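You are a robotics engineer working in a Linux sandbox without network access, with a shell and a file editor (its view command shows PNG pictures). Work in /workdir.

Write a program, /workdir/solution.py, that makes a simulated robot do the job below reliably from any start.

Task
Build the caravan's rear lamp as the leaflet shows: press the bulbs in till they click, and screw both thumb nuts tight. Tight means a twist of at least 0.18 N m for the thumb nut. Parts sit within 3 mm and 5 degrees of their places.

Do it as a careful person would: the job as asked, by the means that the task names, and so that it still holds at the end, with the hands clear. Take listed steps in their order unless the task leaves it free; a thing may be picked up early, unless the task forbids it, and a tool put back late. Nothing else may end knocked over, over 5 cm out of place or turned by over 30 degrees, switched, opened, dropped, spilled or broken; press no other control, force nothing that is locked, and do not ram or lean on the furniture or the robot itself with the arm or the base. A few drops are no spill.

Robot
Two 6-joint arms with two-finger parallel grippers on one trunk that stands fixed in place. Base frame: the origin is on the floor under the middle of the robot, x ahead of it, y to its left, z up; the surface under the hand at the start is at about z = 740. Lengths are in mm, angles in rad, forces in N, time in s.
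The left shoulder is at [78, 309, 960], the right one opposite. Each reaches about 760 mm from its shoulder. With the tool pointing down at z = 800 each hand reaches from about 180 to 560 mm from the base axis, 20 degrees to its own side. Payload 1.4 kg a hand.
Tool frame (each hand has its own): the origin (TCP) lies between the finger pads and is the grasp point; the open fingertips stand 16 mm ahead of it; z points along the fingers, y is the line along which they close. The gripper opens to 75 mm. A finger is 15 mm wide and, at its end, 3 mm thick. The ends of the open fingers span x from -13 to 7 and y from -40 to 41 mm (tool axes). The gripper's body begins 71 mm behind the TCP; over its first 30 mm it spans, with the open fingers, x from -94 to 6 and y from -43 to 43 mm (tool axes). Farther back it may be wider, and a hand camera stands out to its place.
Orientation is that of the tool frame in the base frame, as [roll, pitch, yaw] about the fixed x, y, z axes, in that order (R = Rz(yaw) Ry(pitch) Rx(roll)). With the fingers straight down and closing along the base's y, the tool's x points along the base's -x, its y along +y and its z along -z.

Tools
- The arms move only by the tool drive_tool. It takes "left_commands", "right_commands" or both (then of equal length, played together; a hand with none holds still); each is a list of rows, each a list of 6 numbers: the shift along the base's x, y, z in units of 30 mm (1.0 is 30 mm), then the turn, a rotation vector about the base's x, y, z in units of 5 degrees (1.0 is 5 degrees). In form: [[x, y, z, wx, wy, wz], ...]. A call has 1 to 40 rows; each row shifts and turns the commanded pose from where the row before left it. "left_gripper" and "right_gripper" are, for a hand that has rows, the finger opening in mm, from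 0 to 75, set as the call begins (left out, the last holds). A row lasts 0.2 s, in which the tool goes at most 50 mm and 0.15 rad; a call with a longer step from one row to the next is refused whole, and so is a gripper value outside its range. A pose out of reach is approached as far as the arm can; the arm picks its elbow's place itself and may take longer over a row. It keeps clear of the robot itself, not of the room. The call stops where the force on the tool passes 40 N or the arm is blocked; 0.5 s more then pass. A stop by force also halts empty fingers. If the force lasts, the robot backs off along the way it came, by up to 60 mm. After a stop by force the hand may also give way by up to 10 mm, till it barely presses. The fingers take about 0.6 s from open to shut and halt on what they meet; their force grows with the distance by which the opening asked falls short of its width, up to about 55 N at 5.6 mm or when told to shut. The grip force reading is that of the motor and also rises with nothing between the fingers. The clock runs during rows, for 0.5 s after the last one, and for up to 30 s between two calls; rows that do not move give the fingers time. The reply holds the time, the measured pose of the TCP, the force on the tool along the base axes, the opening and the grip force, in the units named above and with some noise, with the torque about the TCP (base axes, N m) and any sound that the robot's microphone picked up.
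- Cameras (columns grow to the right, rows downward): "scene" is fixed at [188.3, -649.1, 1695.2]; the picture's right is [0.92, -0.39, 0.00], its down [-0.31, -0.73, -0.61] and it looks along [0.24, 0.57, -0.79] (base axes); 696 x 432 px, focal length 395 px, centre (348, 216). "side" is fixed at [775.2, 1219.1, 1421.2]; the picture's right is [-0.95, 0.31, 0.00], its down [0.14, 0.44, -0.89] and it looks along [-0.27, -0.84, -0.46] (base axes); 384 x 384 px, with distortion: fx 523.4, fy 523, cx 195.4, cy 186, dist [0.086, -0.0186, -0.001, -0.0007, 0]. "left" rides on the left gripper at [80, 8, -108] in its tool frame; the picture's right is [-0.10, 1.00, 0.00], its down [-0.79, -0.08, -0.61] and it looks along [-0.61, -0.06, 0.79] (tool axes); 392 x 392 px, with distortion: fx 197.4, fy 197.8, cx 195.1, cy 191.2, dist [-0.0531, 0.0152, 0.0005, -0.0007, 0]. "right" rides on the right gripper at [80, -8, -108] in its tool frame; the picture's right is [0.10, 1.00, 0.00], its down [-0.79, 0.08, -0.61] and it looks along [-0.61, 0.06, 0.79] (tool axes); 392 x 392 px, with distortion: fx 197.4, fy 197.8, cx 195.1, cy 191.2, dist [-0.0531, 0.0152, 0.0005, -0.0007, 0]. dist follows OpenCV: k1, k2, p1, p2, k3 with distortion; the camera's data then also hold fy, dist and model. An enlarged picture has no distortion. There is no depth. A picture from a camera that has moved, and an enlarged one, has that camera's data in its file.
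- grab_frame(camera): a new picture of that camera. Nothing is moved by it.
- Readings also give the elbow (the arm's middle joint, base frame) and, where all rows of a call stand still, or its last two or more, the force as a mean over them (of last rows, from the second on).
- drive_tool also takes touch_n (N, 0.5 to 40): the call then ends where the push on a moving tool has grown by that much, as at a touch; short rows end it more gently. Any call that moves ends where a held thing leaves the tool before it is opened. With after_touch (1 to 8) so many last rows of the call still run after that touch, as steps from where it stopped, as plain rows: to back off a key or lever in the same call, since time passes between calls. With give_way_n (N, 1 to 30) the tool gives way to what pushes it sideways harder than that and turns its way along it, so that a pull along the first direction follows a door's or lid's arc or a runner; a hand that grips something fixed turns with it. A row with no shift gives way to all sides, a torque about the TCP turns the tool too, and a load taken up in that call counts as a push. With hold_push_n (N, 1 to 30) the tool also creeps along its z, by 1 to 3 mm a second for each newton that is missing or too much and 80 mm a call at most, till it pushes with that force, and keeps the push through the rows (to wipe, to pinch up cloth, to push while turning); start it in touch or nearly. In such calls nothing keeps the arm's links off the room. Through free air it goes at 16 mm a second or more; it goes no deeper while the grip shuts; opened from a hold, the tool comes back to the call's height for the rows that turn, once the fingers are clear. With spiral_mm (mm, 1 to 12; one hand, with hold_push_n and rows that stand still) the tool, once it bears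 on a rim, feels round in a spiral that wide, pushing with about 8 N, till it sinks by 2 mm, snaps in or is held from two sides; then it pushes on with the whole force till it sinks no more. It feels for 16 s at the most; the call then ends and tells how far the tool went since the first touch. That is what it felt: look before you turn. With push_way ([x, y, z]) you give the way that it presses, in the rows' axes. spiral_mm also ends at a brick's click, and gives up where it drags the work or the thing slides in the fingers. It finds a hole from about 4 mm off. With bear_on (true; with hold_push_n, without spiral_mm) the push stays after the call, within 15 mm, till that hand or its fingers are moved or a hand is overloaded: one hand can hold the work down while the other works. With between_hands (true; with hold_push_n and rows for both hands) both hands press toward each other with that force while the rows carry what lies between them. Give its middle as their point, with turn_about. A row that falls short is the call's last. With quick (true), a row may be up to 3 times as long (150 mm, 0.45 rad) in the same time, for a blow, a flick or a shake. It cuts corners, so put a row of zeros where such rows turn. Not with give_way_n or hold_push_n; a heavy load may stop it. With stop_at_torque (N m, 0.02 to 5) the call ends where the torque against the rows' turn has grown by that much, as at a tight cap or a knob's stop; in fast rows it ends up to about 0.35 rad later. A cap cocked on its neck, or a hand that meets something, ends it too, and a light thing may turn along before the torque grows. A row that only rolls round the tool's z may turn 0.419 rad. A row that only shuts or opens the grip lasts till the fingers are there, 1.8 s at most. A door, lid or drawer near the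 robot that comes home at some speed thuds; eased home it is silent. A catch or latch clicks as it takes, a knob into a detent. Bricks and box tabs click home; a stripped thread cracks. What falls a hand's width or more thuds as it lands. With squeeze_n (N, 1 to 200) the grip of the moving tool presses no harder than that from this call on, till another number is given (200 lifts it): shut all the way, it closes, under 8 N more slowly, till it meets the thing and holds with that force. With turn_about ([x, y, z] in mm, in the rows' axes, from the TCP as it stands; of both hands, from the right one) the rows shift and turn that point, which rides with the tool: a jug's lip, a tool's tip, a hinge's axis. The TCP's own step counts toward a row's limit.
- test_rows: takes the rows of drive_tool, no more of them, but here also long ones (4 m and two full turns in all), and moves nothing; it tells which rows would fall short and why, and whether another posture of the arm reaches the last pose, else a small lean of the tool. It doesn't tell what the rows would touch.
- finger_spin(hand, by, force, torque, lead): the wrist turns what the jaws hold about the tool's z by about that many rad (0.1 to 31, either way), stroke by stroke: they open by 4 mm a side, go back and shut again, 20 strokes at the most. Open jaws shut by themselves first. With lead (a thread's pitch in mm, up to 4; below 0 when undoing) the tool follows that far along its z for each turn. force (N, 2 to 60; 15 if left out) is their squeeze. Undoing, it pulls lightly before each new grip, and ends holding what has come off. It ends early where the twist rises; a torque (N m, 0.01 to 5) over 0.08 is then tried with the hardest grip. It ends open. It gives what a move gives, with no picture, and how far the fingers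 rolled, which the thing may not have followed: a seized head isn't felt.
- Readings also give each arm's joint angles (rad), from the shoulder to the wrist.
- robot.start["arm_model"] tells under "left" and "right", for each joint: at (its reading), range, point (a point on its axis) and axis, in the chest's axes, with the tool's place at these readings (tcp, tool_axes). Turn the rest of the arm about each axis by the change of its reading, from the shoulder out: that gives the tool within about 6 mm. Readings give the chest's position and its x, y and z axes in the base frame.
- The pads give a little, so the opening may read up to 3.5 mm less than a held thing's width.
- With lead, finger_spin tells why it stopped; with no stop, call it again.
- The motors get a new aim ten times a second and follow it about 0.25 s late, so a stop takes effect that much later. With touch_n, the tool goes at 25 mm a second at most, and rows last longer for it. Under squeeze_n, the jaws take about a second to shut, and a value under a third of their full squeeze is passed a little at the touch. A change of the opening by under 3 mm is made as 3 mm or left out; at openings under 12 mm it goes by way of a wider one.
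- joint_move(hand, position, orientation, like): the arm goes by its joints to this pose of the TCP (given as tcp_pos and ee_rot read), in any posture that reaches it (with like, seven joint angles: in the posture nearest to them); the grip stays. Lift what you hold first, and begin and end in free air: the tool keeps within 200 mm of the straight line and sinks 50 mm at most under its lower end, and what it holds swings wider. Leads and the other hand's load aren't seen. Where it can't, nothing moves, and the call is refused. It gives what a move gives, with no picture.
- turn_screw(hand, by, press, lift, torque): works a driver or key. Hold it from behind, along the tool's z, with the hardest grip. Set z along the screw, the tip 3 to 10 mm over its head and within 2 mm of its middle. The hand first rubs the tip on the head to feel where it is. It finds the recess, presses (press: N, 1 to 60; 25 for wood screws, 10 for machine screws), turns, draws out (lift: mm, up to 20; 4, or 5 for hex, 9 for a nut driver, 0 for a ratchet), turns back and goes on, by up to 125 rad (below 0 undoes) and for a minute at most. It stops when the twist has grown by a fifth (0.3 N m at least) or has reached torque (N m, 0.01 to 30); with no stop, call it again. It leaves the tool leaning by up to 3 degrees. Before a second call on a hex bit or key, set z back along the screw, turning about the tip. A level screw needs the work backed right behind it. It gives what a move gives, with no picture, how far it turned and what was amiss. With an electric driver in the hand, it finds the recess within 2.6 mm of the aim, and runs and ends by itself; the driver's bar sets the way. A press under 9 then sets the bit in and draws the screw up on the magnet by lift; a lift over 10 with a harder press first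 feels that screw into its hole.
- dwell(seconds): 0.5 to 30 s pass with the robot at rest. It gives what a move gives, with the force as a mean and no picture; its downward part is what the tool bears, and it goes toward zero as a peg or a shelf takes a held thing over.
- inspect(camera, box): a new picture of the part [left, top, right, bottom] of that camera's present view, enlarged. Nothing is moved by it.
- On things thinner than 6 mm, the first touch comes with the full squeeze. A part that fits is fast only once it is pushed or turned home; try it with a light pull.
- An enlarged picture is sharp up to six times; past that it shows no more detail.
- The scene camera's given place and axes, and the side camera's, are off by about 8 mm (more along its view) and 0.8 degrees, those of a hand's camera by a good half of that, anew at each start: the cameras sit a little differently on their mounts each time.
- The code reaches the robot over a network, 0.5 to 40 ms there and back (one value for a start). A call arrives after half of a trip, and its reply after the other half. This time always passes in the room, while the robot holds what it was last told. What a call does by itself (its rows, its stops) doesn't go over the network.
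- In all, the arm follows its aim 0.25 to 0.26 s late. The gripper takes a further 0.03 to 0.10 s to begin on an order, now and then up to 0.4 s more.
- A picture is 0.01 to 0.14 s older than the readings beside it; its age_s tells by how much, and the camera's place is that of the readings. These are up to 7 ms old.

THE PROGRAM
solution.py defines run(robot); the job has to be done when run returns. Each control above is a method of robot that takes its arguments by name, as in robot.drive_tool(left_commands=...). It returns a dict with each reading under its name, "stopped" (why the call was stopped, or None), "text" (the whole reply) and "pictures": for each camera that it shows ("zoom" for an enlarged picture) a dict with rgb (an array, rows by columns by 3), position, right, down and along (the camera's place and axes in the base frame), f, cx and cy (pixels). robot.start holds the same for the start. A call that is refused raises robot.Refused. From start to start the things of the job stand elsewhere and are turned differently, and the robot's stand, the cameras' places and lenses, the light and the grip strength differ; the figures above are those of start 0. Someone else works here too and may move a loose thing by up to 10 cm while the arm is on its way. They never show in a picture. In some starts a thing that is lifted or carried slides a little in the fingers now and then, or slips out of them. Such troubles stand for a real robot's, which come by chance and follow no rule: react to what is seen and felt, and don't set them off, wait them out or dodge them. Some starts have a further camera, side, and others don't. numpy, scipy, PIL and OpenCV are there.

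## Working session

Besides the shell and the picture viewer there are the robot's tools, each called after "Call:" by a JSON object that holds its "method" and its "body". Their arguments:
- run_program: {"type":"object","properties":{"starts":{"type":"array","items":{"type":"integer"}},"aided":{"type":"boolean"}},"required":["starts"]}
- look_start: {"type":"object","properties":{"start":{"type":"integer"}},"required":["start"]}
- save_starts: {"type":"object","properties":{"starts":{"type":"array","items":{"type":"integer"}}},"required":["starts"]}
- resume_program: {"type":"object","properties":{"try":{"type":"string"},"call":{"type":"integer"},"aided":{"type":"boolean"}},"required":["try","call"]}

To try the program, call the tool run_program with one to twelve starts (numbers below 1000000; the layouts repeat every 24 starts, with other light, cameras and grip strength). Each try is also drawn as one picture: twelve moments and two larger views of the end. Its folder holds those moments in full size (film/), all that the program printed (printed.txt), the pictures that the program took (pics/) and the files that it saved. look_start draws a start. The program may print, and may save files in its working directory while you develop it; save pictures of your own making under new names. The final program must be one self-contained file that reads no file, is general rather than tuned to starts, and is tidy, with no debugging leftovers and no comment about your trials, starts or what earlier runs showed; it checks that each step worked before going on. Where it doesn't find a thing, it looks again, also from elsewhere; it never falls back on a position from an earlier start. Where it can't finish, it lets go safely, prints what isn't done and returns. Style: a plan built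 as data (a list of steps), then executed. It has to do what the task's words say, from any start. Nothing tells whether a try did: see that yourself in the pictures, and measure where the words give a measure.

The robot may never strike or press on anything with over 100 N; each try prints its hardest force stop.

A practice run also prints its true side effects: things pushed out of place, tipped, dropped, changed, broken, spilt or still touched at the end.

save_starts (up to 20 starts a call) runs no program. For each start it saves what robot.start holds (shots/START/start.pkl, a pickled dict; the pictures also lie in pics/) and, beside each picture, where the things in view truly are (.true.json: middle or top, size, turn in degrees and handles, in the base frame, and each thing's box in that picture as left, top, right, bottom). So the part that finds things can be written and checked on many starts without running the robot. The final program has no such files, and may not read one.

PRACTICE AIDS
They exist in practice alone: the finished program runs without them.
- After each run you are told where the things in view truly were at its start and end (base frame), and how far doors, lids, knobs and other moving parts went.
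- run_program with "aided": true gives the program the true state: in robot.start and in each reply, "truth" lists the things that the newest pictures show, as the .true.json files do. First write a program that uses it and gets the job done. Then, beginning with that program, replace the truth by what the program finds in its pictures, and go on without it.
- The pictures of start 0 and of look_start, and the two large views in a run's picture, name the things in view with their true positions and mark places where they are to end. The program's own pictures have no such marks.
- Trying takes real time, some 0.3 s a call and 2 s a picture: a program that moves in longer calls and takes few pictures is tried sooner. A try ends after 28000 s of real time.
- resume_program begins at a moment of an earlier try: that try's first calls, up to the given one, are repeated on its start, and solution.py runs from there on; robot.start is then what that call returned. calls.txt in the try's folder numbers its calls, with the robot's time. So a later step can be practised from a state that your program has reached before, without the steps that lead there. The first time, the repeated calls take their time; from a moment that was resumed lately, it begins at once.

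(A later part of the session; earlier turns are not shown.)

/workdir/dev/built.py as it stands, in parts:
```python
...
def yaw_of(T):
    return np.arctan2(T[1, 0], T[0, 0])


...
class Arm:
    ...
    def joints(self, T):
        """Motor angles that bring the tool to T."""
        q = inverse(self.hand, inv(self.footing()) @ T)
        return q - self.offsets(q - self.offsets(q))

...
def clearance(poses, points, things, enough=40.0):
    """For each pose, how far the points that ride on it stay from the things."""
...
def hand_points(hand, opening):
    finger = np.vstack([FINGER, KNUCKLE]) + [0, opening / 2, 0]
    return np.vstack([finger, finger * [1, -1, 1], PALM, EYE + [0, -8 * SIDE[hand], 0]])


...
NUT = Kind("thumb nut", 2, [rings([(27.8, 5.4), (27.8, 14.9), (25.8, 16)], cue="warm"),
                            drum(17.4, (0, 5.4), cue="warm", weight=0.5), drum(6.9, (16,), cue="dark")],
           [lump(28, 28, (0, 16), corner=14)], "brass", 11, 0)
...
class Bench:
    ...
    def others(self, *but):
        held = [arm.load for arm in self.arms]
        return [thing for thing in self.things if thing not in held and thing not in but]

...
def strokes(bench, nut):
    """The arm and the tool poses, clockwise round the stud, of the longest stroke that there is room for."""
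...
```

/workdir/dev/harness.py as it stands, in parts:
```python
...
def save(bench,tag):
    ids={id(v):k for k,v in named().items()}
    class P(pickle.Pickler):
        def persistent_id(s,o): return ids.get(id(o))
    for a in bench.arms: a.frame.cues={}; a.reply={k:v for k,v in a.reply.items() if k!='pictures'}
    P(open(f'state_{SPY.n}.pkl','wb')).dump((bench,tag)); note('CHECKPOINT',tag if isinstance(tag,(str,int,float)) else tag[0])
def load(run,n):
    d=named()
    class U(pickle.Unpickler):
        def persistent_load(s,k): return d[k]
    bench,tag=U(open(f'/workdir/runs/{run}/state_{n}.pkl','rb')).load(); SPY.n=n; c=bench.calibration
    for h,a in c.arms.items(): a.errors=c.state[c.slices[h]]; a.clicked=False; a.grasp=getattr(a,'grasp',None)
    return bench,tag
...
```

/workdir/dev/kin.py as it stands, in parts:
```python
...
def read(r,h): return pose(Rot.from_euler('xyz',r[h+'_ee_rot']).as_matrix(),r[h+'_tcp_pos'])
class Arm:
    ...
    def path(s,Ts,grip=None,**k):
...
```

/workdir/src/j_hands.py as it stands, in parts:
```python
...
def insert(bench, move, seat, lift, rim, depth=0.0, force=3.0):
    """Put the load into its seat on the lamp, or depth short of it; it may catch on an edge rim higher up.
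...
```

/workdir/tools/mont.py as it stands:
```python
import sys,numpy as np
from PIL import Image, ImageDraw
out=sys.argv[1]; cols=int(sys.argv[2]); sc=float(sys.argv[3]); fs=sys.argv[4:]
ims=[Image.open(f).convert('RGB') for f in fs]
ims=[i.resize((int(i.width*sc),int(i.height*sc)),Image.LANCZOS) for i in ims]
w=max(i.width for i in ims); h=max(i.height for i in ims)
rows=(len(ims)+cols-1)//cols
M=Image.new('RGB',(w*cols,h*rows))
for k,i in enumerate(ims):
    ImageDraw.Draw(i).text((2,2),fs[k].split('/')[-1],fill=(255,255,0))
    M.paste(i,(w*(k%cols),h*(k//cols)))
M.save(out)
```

View /tmp/m.png

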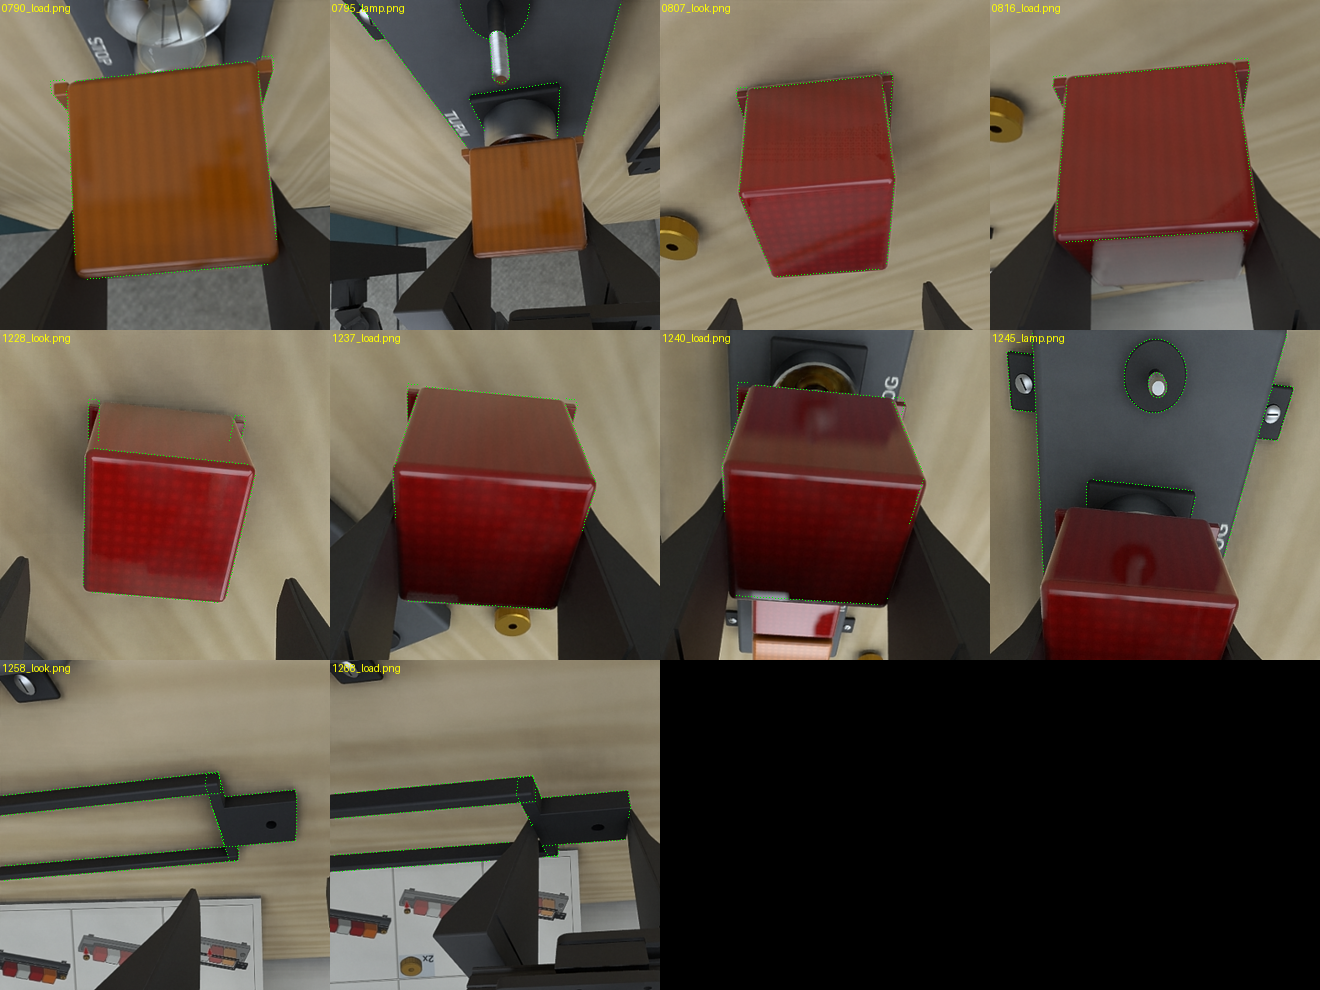

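```bash
cd /workdir; tools/sh 029_start11 1268 1345 'settle|aim' 100 | head -24; o=runs/029_start11/o; ls runs/029_start11/film; python tools/mont.py /tmp/m.png 4 1 $o/0816_load.png $o/0819_load.png $(ls $o/*load.png | awk -F/ '$4>="1060" && $4<="1100"' | head -3) $(ls $o/*.png | awk -F/ '$4>="1269" && $4<="1330"' | grep -v lamp | head -7)
```

```text
#1268 1792s load frame 0.92 272 [-0.5 -0.6 -0. ] [-0.8  0.3 -0.5] 0.41
#1268 1792s travel 4 6.20 3.20
#1270 1798s load frame 0.92 271 [-0.  -0.1 -0. ] [ 0.1  0.1 -0.2] 0.91
#1272 1802s set down [-4.   7.7 25.5]
#1276 1806s move frame [ 269.6 -290.8  740. ] 2.07 right True 75 12.00 12.00
#1276 1806s travel 1 12.54 9.54
#1277 1814s travel 1 40.00 27
#1280 1820s look frame 0.97 251 [-0.6  0.4  0. ] 0.91
#1285 1825s look frame 0.96 236 [ 0.1 -0.7  0. ] 0.90
#1294 1846s SLIP OVER 0 [ 0.5 -0.6  7.6]
#1301 1858s SLIP OVER 1 [-2.9 -0.2 -0.4]
#1302 1859s gripped 71.00 57.40 [-0.1 -0.3  0.1]
#1305 1861s load frame 0.96 234 [0.1 0.1 0.1] [ 0.1 -0.  -0.4] 0.96
#1305 1861s travel 1 27.11 25.00
#1308 1865s load frame 0.74 234 [-0.1 -0.   0. ] [ 0.2 -0.  -0. ] 0.75
#1313 1869s lamp right 1.00 16 [ 0.4  0.  -0. ]
#1322 1887s INSERT 0 [ 1.6 -1.7 49.3] [-7.3, -3.0, 18.6] [ -0.3 124.7  35.3 -84.9 -21.2  -3.4]
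#1325 1889s load frame 0.77 231 [-0.  -1.4  0. ] [ 0.2 -0.   0. ] 0.54
#1330 1892s lamp right 0.58 16 [0.2 0.  0. ]
#1339 1916s INSERT 1 [ 0.3 -0.4  0.4] [3.9, 2.3, 5.1] [ 2.2 36.3  8.2  2.7 -4.4  4.5]
#1345 1920s left frame over the lenses
#1345 1920s CHECKPOINT 17
#1345 1920s move thumb nut [536.8 380.5 740. ] 2.21 left True 46 0.00 0.00
#1345 1920s travel 1 19.37 16.37
00_0s.png
01_63s.png
02_127s.png
03_221s.png
04_355s.png
05_552s.png
06_848s.png
07_1046s.png
08_1297s.png
09_1597s.png
10_1970s.png
11_2309s.png
```

View /tmp/m.png

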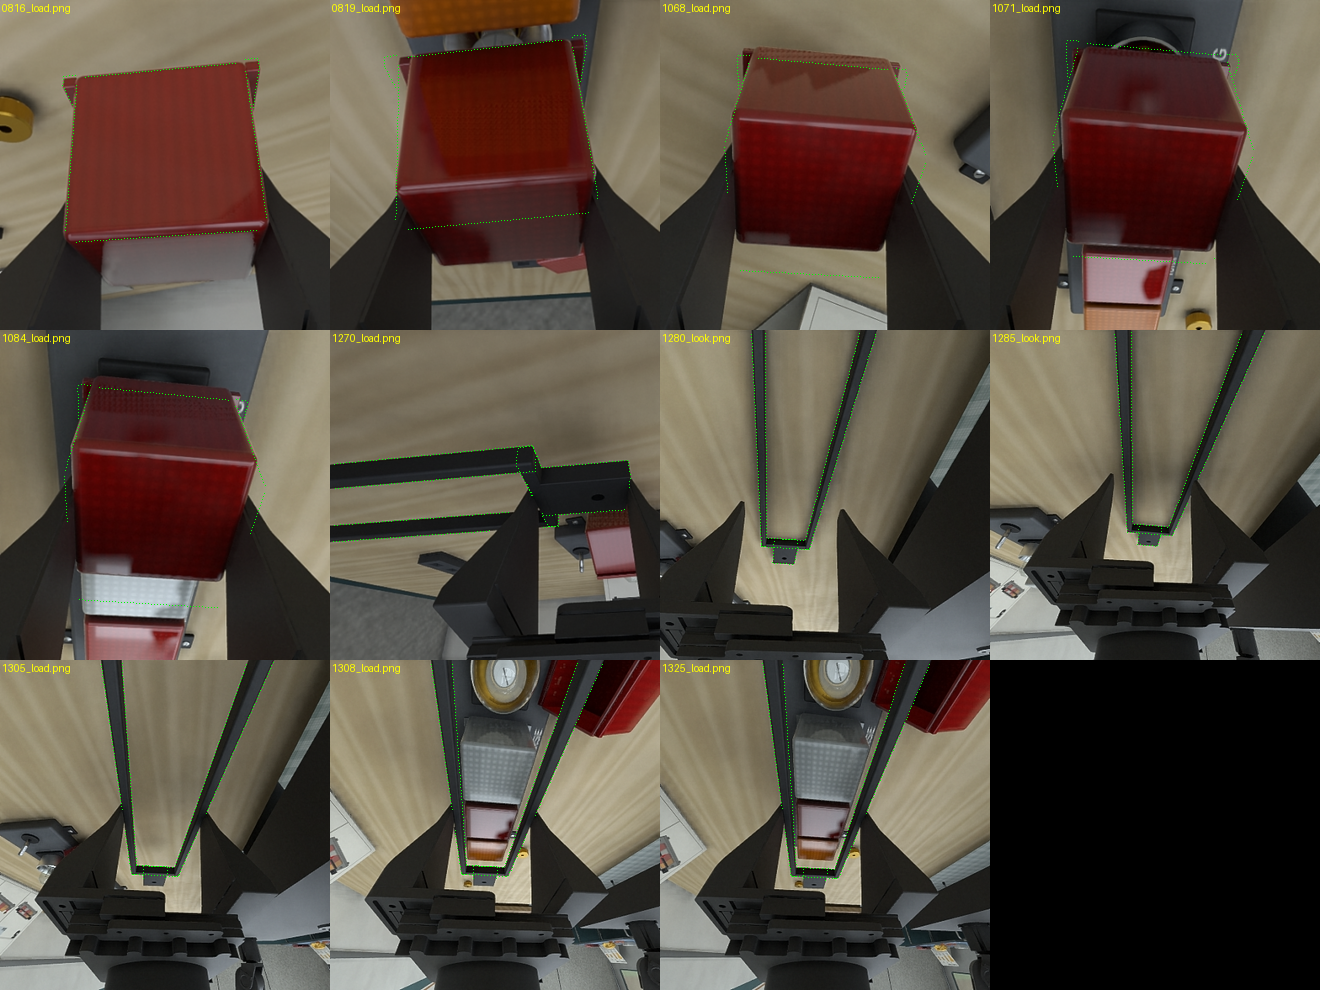

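```bash
cd /workdir; grep -A4 -E "^#(1269|1271|1272|1273|1274|1275|1276|1277|1278|1303|1304|1306) " runs/029_start11/calls.log | grep -v -E "allow a turn|stops so far|^--" | cut -c1-220 | head -30; python - <<'E'
exec(open('/workdir/dev/load.py').read())
from PIL import Image
import sys; sys.path.insert(0,'/workdir/dev'); import built
out=[]
for n,k in ((1270,'load'),(1280,'look'),(1285,'look'),(1305,'load')):
    name,raw=pickle.load(open(f'/workdir/runs/029_start11/o/{n}_{k}.pkl','rb')); v=raw[0].views[0] if k=='look' else raw[0]
    out.append(cv2.resize(v.rgb,(520,520)))
    print(n, (raw[4] if k=='load' else raw[0].camera).round(2)[:3].tolist())
Image.fromarray(np.hstack([out[0][130:390,260:],out[1][130:390,:260],out[2][130:390,:260],out[3][130:390,:260]])).save('/tmp/m.png')
E
```

```text
#1269 drive_tool {'left_commands': 22}
#1271 drive_tool {'left_commands': 5}
left hand out of reach, approached as far as the arm can: row 3 (row 3: the arm would meet the robot's body; short by 7.0 mm and 0.0 rad)
#1272 drive_tool {'left_commands': 13}
left hand out of reach, approached as far as the arm can: row 11 (row 11: the arm would meet the robot's body; short by 3.0 mm and 0.0 rad)
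#1273 joint_move {'hand': 'left', 'position': [295.3, -147.2, 791.8], 'orientation': [3.133, 0.391, 2.897], 'like': [1.122, 0.946, 0.0, 1.189, 0.756, 1.874, 0.841]}

#1274 drive_tool {'left_commands': 2, 'left_gripper': 73.0}
#1275 drive_tool {'left_commands': 4}
#1276 drive_tool {'left_commands': 4}
#1277 drive_tool {'left_commands': 29, 'left_gripper': 75.0}
#1278 drive_tool {'right_commands': 25, 'right_gripper': 75.0}
#1279 drive_tool {'right_commands': 1}
#1281 drive_tool {'right_commands': 3}
#1303 drive_tool {'right_commands': 3}
#1304 drive_tool {'right_commands': 3}
#1306 drive_tool {'right_commands': 14}
#1307 drive_tool {'right_commands': 3}
#1309 drive_tool {'right_commands': 1}
1270 [[-0.9, 0.2, 0.39, 297.59], [0.18, 0.98, -0.09, -152.83], [-0.4, -0.01, -0.91, 806.77]]
1280 [[-0.99, 0.07, 0.1, 256.98], [0.12, 0.65, 0.75, -399.88], [-0.01, 0.76, -0.65, 905.29]]
1285 [[-0.99, 0.04, 0.12, 258.64], [0.12, 0.64, 0.76, -396.14], [-0.05, 0.77, -0.64, 859.44]]
1305 [[-0.21, -0.98, 0.04, 267.2], [-0.95, 0.22, 0.2, -295.44], [-0.21, 0.01, -0.98, 818.37]]
```

View /tmp/m.png

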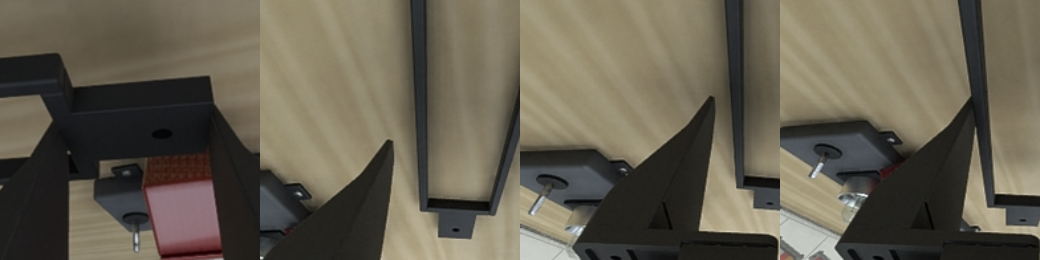

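```bash
cd /workdir; grep -h -o -E "out of reach[^(]*\(row [0-9]+: [a-z' ]+" runs/02[79]*/calls.log | sed 's/row [0-9]*//g; s/rows [0-9, to-]*//' | sort | uniq -c; for d in runs/02[79]*; do echo $d $(grep -B1 "out of reach" $d/calls.log | grep -o "^#[0-9]*" | tr '\n' ' '); done; grep -h " travel " runs/02[79]*/log.txt | awk '{print int($5/4)*4}' | sort -n | uniq -c | tr '\n' ' '; grep -h -B8 -E "slipped" runs/029*/log.txt | grep -v STOPPED | grep -E "gripped|load|travel|TROUBLE|lamp|aim" | cut -c1-90; grep -h "look thumb" runs/029_start7/log.txt; grep -h -E "look reflector|gripped 0" runs/029_start11/log.txt runs/029_start5/log.txt | head -12
```

```text
      1 out of reach, approached as far as the arm can:  (: the arm can't take that pose from this posture
      3 out of reach, approached as far as the arm can:  (: the arm would meet the robot's body
runs/027_start1
runs/027_start2
runs/027_start3 #570
runs/027_start4 #337
runs/029_start11 #1271 #1272
runs/029_start5
runs/029_start7
runs/029_start9
      4 4       4 8       9 12      14 16      21 20     138 24      49 28      57 32      68 36     764 40 #646 917s travel 2 25.96 22.96
#653 930s gripped 55.60 21.70 [-0.   0.1  0. ]
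#655 934s TROUBLE white lens over bulb 3 the white lens has slipped out of the fingers
#865 1219s travel 2 14.60 11.60
#872 1231s gripped 26.60 25.60 [ 0.2 -0.3 -0.1]
#874 1234s TROUBLE thumb nut 1 on its stud the thumb nut has slipped out of the fingers
#862 1350s travel 2 14.30 11.30
#871 1368s gripped 27.10 26.00 [ 0.8 -0.1  0.8]
#873 1370s TROUBLE thumb nut 1 on its stud the thumb nut has slipped out of the fingers
#865 1356s look thumb nut 0.97 69 [ 0.9 -0.6  0. ] 0.94
#930 1424s look thumb nut 0.81 69 [1.7 0.9 0. ] 0.85
#1084 1612s look thumb nut 1.00 70 [ 2.2 -0.9  0. ] 0.86
#1154 1736s look thumb nut 0.83 70 [-1.6 -1.5  0. ] 0.83
#169 222s look reflector 0.83 82 [ 0.8 -0.5  0. ] 0.65
#195 260s look reflector 0.77 81 [-1.9 -2.3  0. ] 0.64
#200 271s gripped 0.00 39.60 [ 0.1  0.2 -0. ]
#258 341s look reflector 0.80 82 [-1.5 -1.7  0. ] 0.69
#323 423s look reflector 0.79 68 [-1.3 -1.1  0. ] 0.98
#342 451s look reflector 0.79 84 [-0.2 -7.4  0. ] 0.60
#345 453s look reflector 0.76 84 [ 0.5 -0.2  0. ] 0.59
#389 510s look reflector 0.79 86 [-1.2 -2.7  0. ] 0.56
#165 219s look reflector 0.78 86 [-0.2  1.7  0. ] 0.52
#197 267s look reflector 0.91 78 [ 2.8 -0.4  0. ] 0.71
#229 317s look reflector 0.00 84 [0. 0. 0.] -0.87
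#286 381s look reflector 0.77 85 [0.5 0.8 0. ] 0.57
```

```bash
cd /workdir; cat > dev/st.py <<'E'
# load a checkpoint offline:  bench=state(run,n)
import sys,os; sys.path.insert(0,'/workdir/dev'); os.chdir('/tmp')
import harness as H, pickle, glob
from built import *
import built
built.note=lambda *a,**k:None
class R: start=None; Refused=KeyError
H.SPY=type('S',(),{})()
def state(run,n): return H.load(run,n)[0]
E
python - <<'E'
exec(open('/workdir/dev/st.py').read())
np.set_printoptions(precision=2)
for run,n in (('029_start11',1409),('029_start7',1112)):
    b=state(run,n); nut=[t for t in b.things if t.kind is NUT and t.fitted][0]
    arm,tools=strokes(b,nut); q=arm.joints(tools)
    for k in (0,12,24,32,38,41,44,47,len(q)-1): print(k,q[k],clearance(tools[k:k+1],hand_points(arm.hand,28),b.others(nut)),np.degrees(yaw_of(tools[k])).round())
E
grep -A3 -E "^#141[4-9] " runs/029_start11/calls.log | cut -c1-200 | grep -v "stops so"; ls runs/029_start11; grep -E "^ *141[4-9]" runs/029_start11/calls.txt | cut -c1-200
```

```text
0 [-0.32  0.92  1.22  1.01  0.02 -1.68] [7.] -100.0
12 [-0.34  1.08  0.91  1.16  0.02 -0.86] [7.] -148.0
24 [-0.4   1.2   0.67  1.27  0.02 -0.08] [7.] 164.0
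32 [-0.44  1.17  0.72  1.25  0.02  0.44] [7.] 132.0
38 [-0.47  1.1   0.86  1.18  0.02  0.83] [7.] 108.0
41 [-0.48  1.06  0.94  1.14  0.02  1.03] [7.] 96.0
44 [-0.49  1.02  1.02  1.11  0.02  1.23] [7.] 84.0
47 [-0.5   0.98  1.1   1.07  0.02  1.43] [7.] 72.0
50 [-0.5   0.94  1.17  1.03  0.02  1.64] [7.] 60.0
0 [-0.32  0.88  1.29  0.93  0.01 -1.7 ] [7.] -103.0
12 [-0.35  1.02  1.01  1.06  0.01 -0.88] [7.] -151.0
24 [-0.41  1.11  0.84  1.15  0.01 -0.11] [7.] 161.0
32 [-0.45  1.08  0.89  1.12  0.01  0.41] [7.] 129.0
38 [-0.48  1.02  1.01  1.06  0.02  0.8 ] [7.] 105.0
41 [-0.49  0.99  1.08  1.03  0.02  1.  ] [7.] 93.0
44 [-0.5   0.95  1.15  1.    0.02  1.2 ] [7.] 81.0
47 [-0.5   0.91  1.22  0.96  0.02  1.4 ] [7.] 69.0
51 [-0.5   0.86  1.31  0.92  0.02  1.68] [7.] 53.0
#1414 drive_tool {'left_commands': 15, 'quick': True}
left joints allow a turn about the tool's z of: [3.84, -0.349]
#1415 drive_tool {'left_commands': 2, 'squeeze_n': 45, 'left_gripper': 0.0}
left joints allow a turn about the tool's z of: [3.84, -0.349]
#1416 drive_tool {'left_commands': 30, 'stop_at_torque': 0.22}
left joints allow a turn about the tool's z of: [1.745, -2.443]
stopped in row 22 (left hand): the torque grew by the amount asked; the commanded pose is now the measured one
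#1417 drive_tool {'left_commands': 1}
left joints allow a turn about the tool's z of: [1.571, -2.443]
#1418 drive_tool {'left_commands': 1}
left joints allow a turn about the tool's z of: [1.571, -2.618]
#1419 drive_tool {'left_commands': 1}
left joints allow a turn about the tool's z of: [1.571, -2.618]
#1420 joint_move {'hand': 'left', 'position': [494.4, 109.1, 798.2], 'orientation': [-3.107, 0.016, 2.271], 'like': [0.44, 1.173, 0.0, 0.73, 1.239, 1.532, -0.431]}

calls.log
calls.txt
film
film.png
log.txt
o
pics
printed.txt
solution.py
state_1005.pkl
state_1058.pkl
state_117.pkl
state_1224.pkl
state_1254.pkl
state_1345.pkl
state_1409.pkl
state_1423.pkl
state_1464.pkl
state_1527.pkl
state_166.pkl
state_191.pkl
state_254.pkl
state_320.pkl
state_386.pkl
state_414.pkl
state_461.pkl
state_479.pkl
state_549.pkl
state_563.pkl
state_612.pkl
state_631.pkl
state_685.pkl
state_740.pkl
state_758.pkl
state_804.pkl
state_969.pkl
1414 2026.7 s drive_tool
1415 2028.2 s drive_tool
1416 2033.9 s drive_tool
1417 2034.7 s drive_tool
1418 2035.4 s drive_tool
1419 2036.1 s drive_tool
```

```bash
cd /workdir && wc -l src/*.py && cat src/a_geometry.py src/f_kit.py
```

```text
  121 src/a_geometry.py
  224 src/b_vision.py
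   26 src/c_shapes.py
  281 src/d_arm.py
   62 src/e_room.py
   59 src/f_kit.py
  143 src/g_finding.py
  165 src/h_grasps.py
  182 src/i_bench.py
  222 src/j_hands.py
   92 src/k_job.py
 1577 total
import functools
import itertools
from dataclasses import dataclass, field, replace

import cv2
import numpy as np
from numpy.linalg import inv, norm
from scipy.spatial import ConvexHull

# ---------------------------------------------------------------- geometry

TABLE = 740.0
DEG = np.pi / 180
UP = np.array([0.0, 0.0, 1.0])
RANDOM = np.random.default_rng(1)


class Trouble(Exception):
    """A step did not work; the message says what was seen or felt."""


def turn(axis, angle):
    """Rotations about axis 0, 1 or 2, for one angle or an array of them."""
    c, s = np.cos(angle), np.sin(angle)
    i, j = (axis + 1) % 3, (axis + 2) % 3
    R = np.zeros(np.shape(angle) + (3, 3))
    R[..., axis, axis] = 1
    R[..., i, i], R[..., j, j], R[..., j, i], R[..., i, j] = c, c, s, -s
    return R


def pose(p=(0, 0, 0), R=np.eye(3)):
    p = np.asarray(p, float)
    T = np.zeros(np.broadcast_shapes(p.shape[:-1], R.shape[:-2]) + (4, 4))
    T[..., :3, :3], T[..., :3, 3], T[..., 3, 3] = R, p, 1
    return T


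def exp(x):
    """The pose of a six-vector: rotation vector, then shift."""
    return pose(x[3:], cv2.Rodrigues(np.array(x[:3], float))[0])


def log(T):
    R = T[:3, :3]
    v = np.array([R[2, 1] - R[1, 2], R[0, 2] - R[2, 0], R[1, 0] - R[0, 1]]) / 2
    angle = np.arctan2(norm(v), (np.trace(R) - 1) / 2)
    return np.r_[v / np.sinc(angle / np.pi), T[:3, 3]]


def moved(T, X):
    """Points X as placed by the pose T, or by each of several poses."""
    X = np.asarray(X, float)
    if X.ndim == 1:
        return T[..., :3, :3] @ X + T[..., :3, 3]
    return X @ np.swapaxes(T[..., :3, :3], -1, -2) + T[..., None, :3, 3]


def raised(T, dz):
    return pose([0, 0, dz]) @ T


def on_table(x, y, yaw=0.0):
    return pose([x, y, TABLE], turn(2, yaw))


def yaw_of(T):
    return np.arctan2(T[1, 0], T[0, 0])


def leaning(heading, lean):
    """Fingers down and closing level, tipped toward the heading by lean; the camera trails."""
    return turn(2, heading) @ turn(1, np.pi - np.asarray(lean))


def between(A, B, share):
    """The pose that share of the way from A to B, on a straight line."""
    return A @ exp(log(inv(A) @ B) * share)


def slopes(f, x, step=1e-4):
    y = f(x)
    return np.array([(f(x + step * e) - y) / step for e in np.eye(len(x))]).T


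# Joints are counted alike for both arms: waist, shoulder, elbow, pitch, side, roll.
SIDE = {"right": 1, "left": -1}
HUB, UPPER, FORE, WRIST, CRANK = 20.0, 264.0, 252.25, 74.0, 0.2402
TCP = np.array([44.0, 0.0, 166.3])
LOW = np.array([-2.4, -1.2, 0.55, -1.50, -1.45, -2.02])
STRETCH = 0.13       # how much straighter still the elbow may be for a far part; then the force reading runs wild
HIGH = np.array([2.4, 1.95, 2.95, 1.50, 1.45, 2.02])


def waist(hand):
    return np.array([60.0, -300.0 * SIDE[hand], 960.0])


def forward(hand, q):
    q = np.moveaxis(np.asarray(q), -1, 0)
    angles = q[1], q[1] + q[2] - CRANK, q[1] + q[2] + q[3]
    r = HUB + sum(n * np.sin(a) for n, a in zip((UPPER, FORE, WRIST), angles))
    z = sum(n * np.cos(a) for n, a in zip((UPPER, FORE, WRIST), angles))
    R = turn(2, q[0]) @ turn(1, angles[2]) @ turn(0, q[4]) @ turn(2, q[5])
    return pose(waist(hand) + np.stack([r * np.cos(q[0]), r * np.sin(q[0]), z], -1) + R @ TCP, R)


def inverse(hand, T):
    """Joint angles for tool poses; out of reach, the elbow comes out beyond straight."""
    W = T[..., :3, 3] - T[..., :3, :3] @ TCP - waist(hand)
    swing = np.arctan2(W[..., 1], W[..., 0])
    M = turn(2, -swing) @ T[..., :3, :3]
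    pitch = np.arctan2(M[..., 0, 2], M[..., 2, 2]) % (2 * np.pi)
    r = np.hypot(W[..., 0], W[..., 1]) - HUB - WRIST * np.sin(pitch)
    z = W[..., 2] - WRIST * np.cos(pitch)
    bend = np.arccos(np.clip((r * r + z * z - UPPER ** 2 - FORE ** 2) / (2 * UPPER * FORE), -1, 1))
    shoulder = np.arctan2(r, z) - np.arctan2(FORE * np.sin(bend), UPPER + FORE * np.cos(bend))
    return np.stack([swing, shoulder, bend + CRANK, pitch - shoulder - bend - CRANK,
                     -np.arcsin(M[..., 1, 2]), np.arctan2(M[..., 1, 0], M[..., 1, 1])], -1)


# ---------------------------------------------------------------- the kit


@dataclass(eq=False)
class Kind:
    name: str
    number: int
    shape: list          # what the cameras see
    lumps: list          # what the hands keep clear of
    tint: str            # its colour against the table
    level: float         # the height at which that colour is sought
    period: float        # the turn about the vertical after which it looks much the same (degrees; 0: any)
    rest: np.ndarray = field(default_factory=pose)      # how it lies on the table


@dataclass(eq=False)
class Thing:
    kind: Kind
    T: np.ndarray
    fitted: bool = False
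    fast: bool = False


def lens_kind(colour, number, cue, tint):
    shape = [block(55.6, 55.6, (0, 57.6), rounding=2.6, cue=cue, glossy=True)]
    shape += [block(55, 4, (0, 3.8), (0, y), cue=cue) for y in (-29.8, 29.8)]
    return Kind(colour + " lens", number, shape, [lump(56, 56, (0, 58)), lump(56, 64, (0, 4))], tint, 32, 90)


BASE = Kind("lamp base", 1, LAMP, [lump(96, 364, (0, DECK)), lump(50, 236, (0, PAD_TOP))]
            + [lump(20, 20, (0, SOCKET_TOP), (0, y), 10) for y in SOCKETS]
            + [lump(14, 14, (0, STUD_TOP), (0, y), 7) for y in STUDS], "dark", DECK, 180)
LEAFLET = Kind("leaflet", 1, [block(110, 420, (-1, 0), (55, 0), cue="grey"), block(225, 424, (-1, 4), (212, 0))],
               [lump(325, 420, (-150, 0), (162, 0))], "pale", 12, 360, pose(R=turn(1, -55 * DEG)))
FRAME = Kind("frame", 1, [block(258, 6.6, (0.2, 11.1), (0, y), cue="dark") for y in (-32.2, 32.2)]
             + [block(7.5, 70, (0.2, 11.1), (x, 0), cue="dark") for x in (-125.2, 125.2)]
             + [block(55, 35.5, (0, 11.2), (x, 0), cue="dark") for x in (-149.4, 149.4)],
             [lump(259, 72, (0, 12)), lump(356, 36, (0, 12))], "dark", 6, 180)
HOLDER = Kind("bulb holder", 1, [block(43.6, 135.5, (0, 15.6), cue="dark")], [lump(44, 136, (0, 16))], "dark", 8, 180)
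ORANGE, RED = lens_kind("orange", 1, "red", "orange"), lens_kind("red", 2, "red", "red")
WHITE = lens_kind("white", 1, "grey", "pale")
LENS_BODY = [block(56, 56, (0, 58))]
REFLECTOR = Kind("reflector", 4, [drum(45.3, (22.2,), cue="grey"), drum(45, (0, 21))],
                 [lump(46, 46, (0, 22), corner=23)], "pale", 22, 0)
NUT = Kind("thumb nut", 2, [rings([(27.8, 5.4), (27.8, 14.9), (25.8, 16)], cue="warm"),
                            drum(17.4, (0, 5.4), cue="warm", weight=0.5), drum(6.9, (16,), cue="dark")],
           [lump(28, 28, (0, 16), corner=14)], "brass", 11, 0)
GLASS = 33.5         # the middle of a bulb's glass, above its foot
BULB = Kind("bulb", 4, [rings([(15, 19.9), (24.5, 28.1), (24.9, GLASS), (24.2, 38.1), (13.5, 44.2), (8, 45.4)], cue="grey"),
                        drum(14.8, (0, 19.9), cue="grey")],
            [lump(25, 25, (21, 46), corner=12.5), lump(15, 15, (0, 21), corner=7.5)], "pale", 11, 360,
            pose([0, 0, 12.6], turn(1, 81 * DEG)) @ pose([0, 0, -GLASS]))
LOOSE = (LEAFLET, FRAME, HOLDER, RED, ORANGE, WHITE, REFLECTOR, NUT, BULB)
STAND = Thing(Kind("robot's stand", 1, [block(400, 1200, (0, 160))], [lump(400, 1200, (0, 160))], "dark", 0, 0),
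              on_table(-40, 0))
UNSEEN = Thing(Kind("table before it is looked over", 1, [], [lump(2000, 2000, (0, 60)), lump(600, 2000, (0, 280), (1000, 0))],
                    "dark", 0, 0), on_table(0, 0))
```

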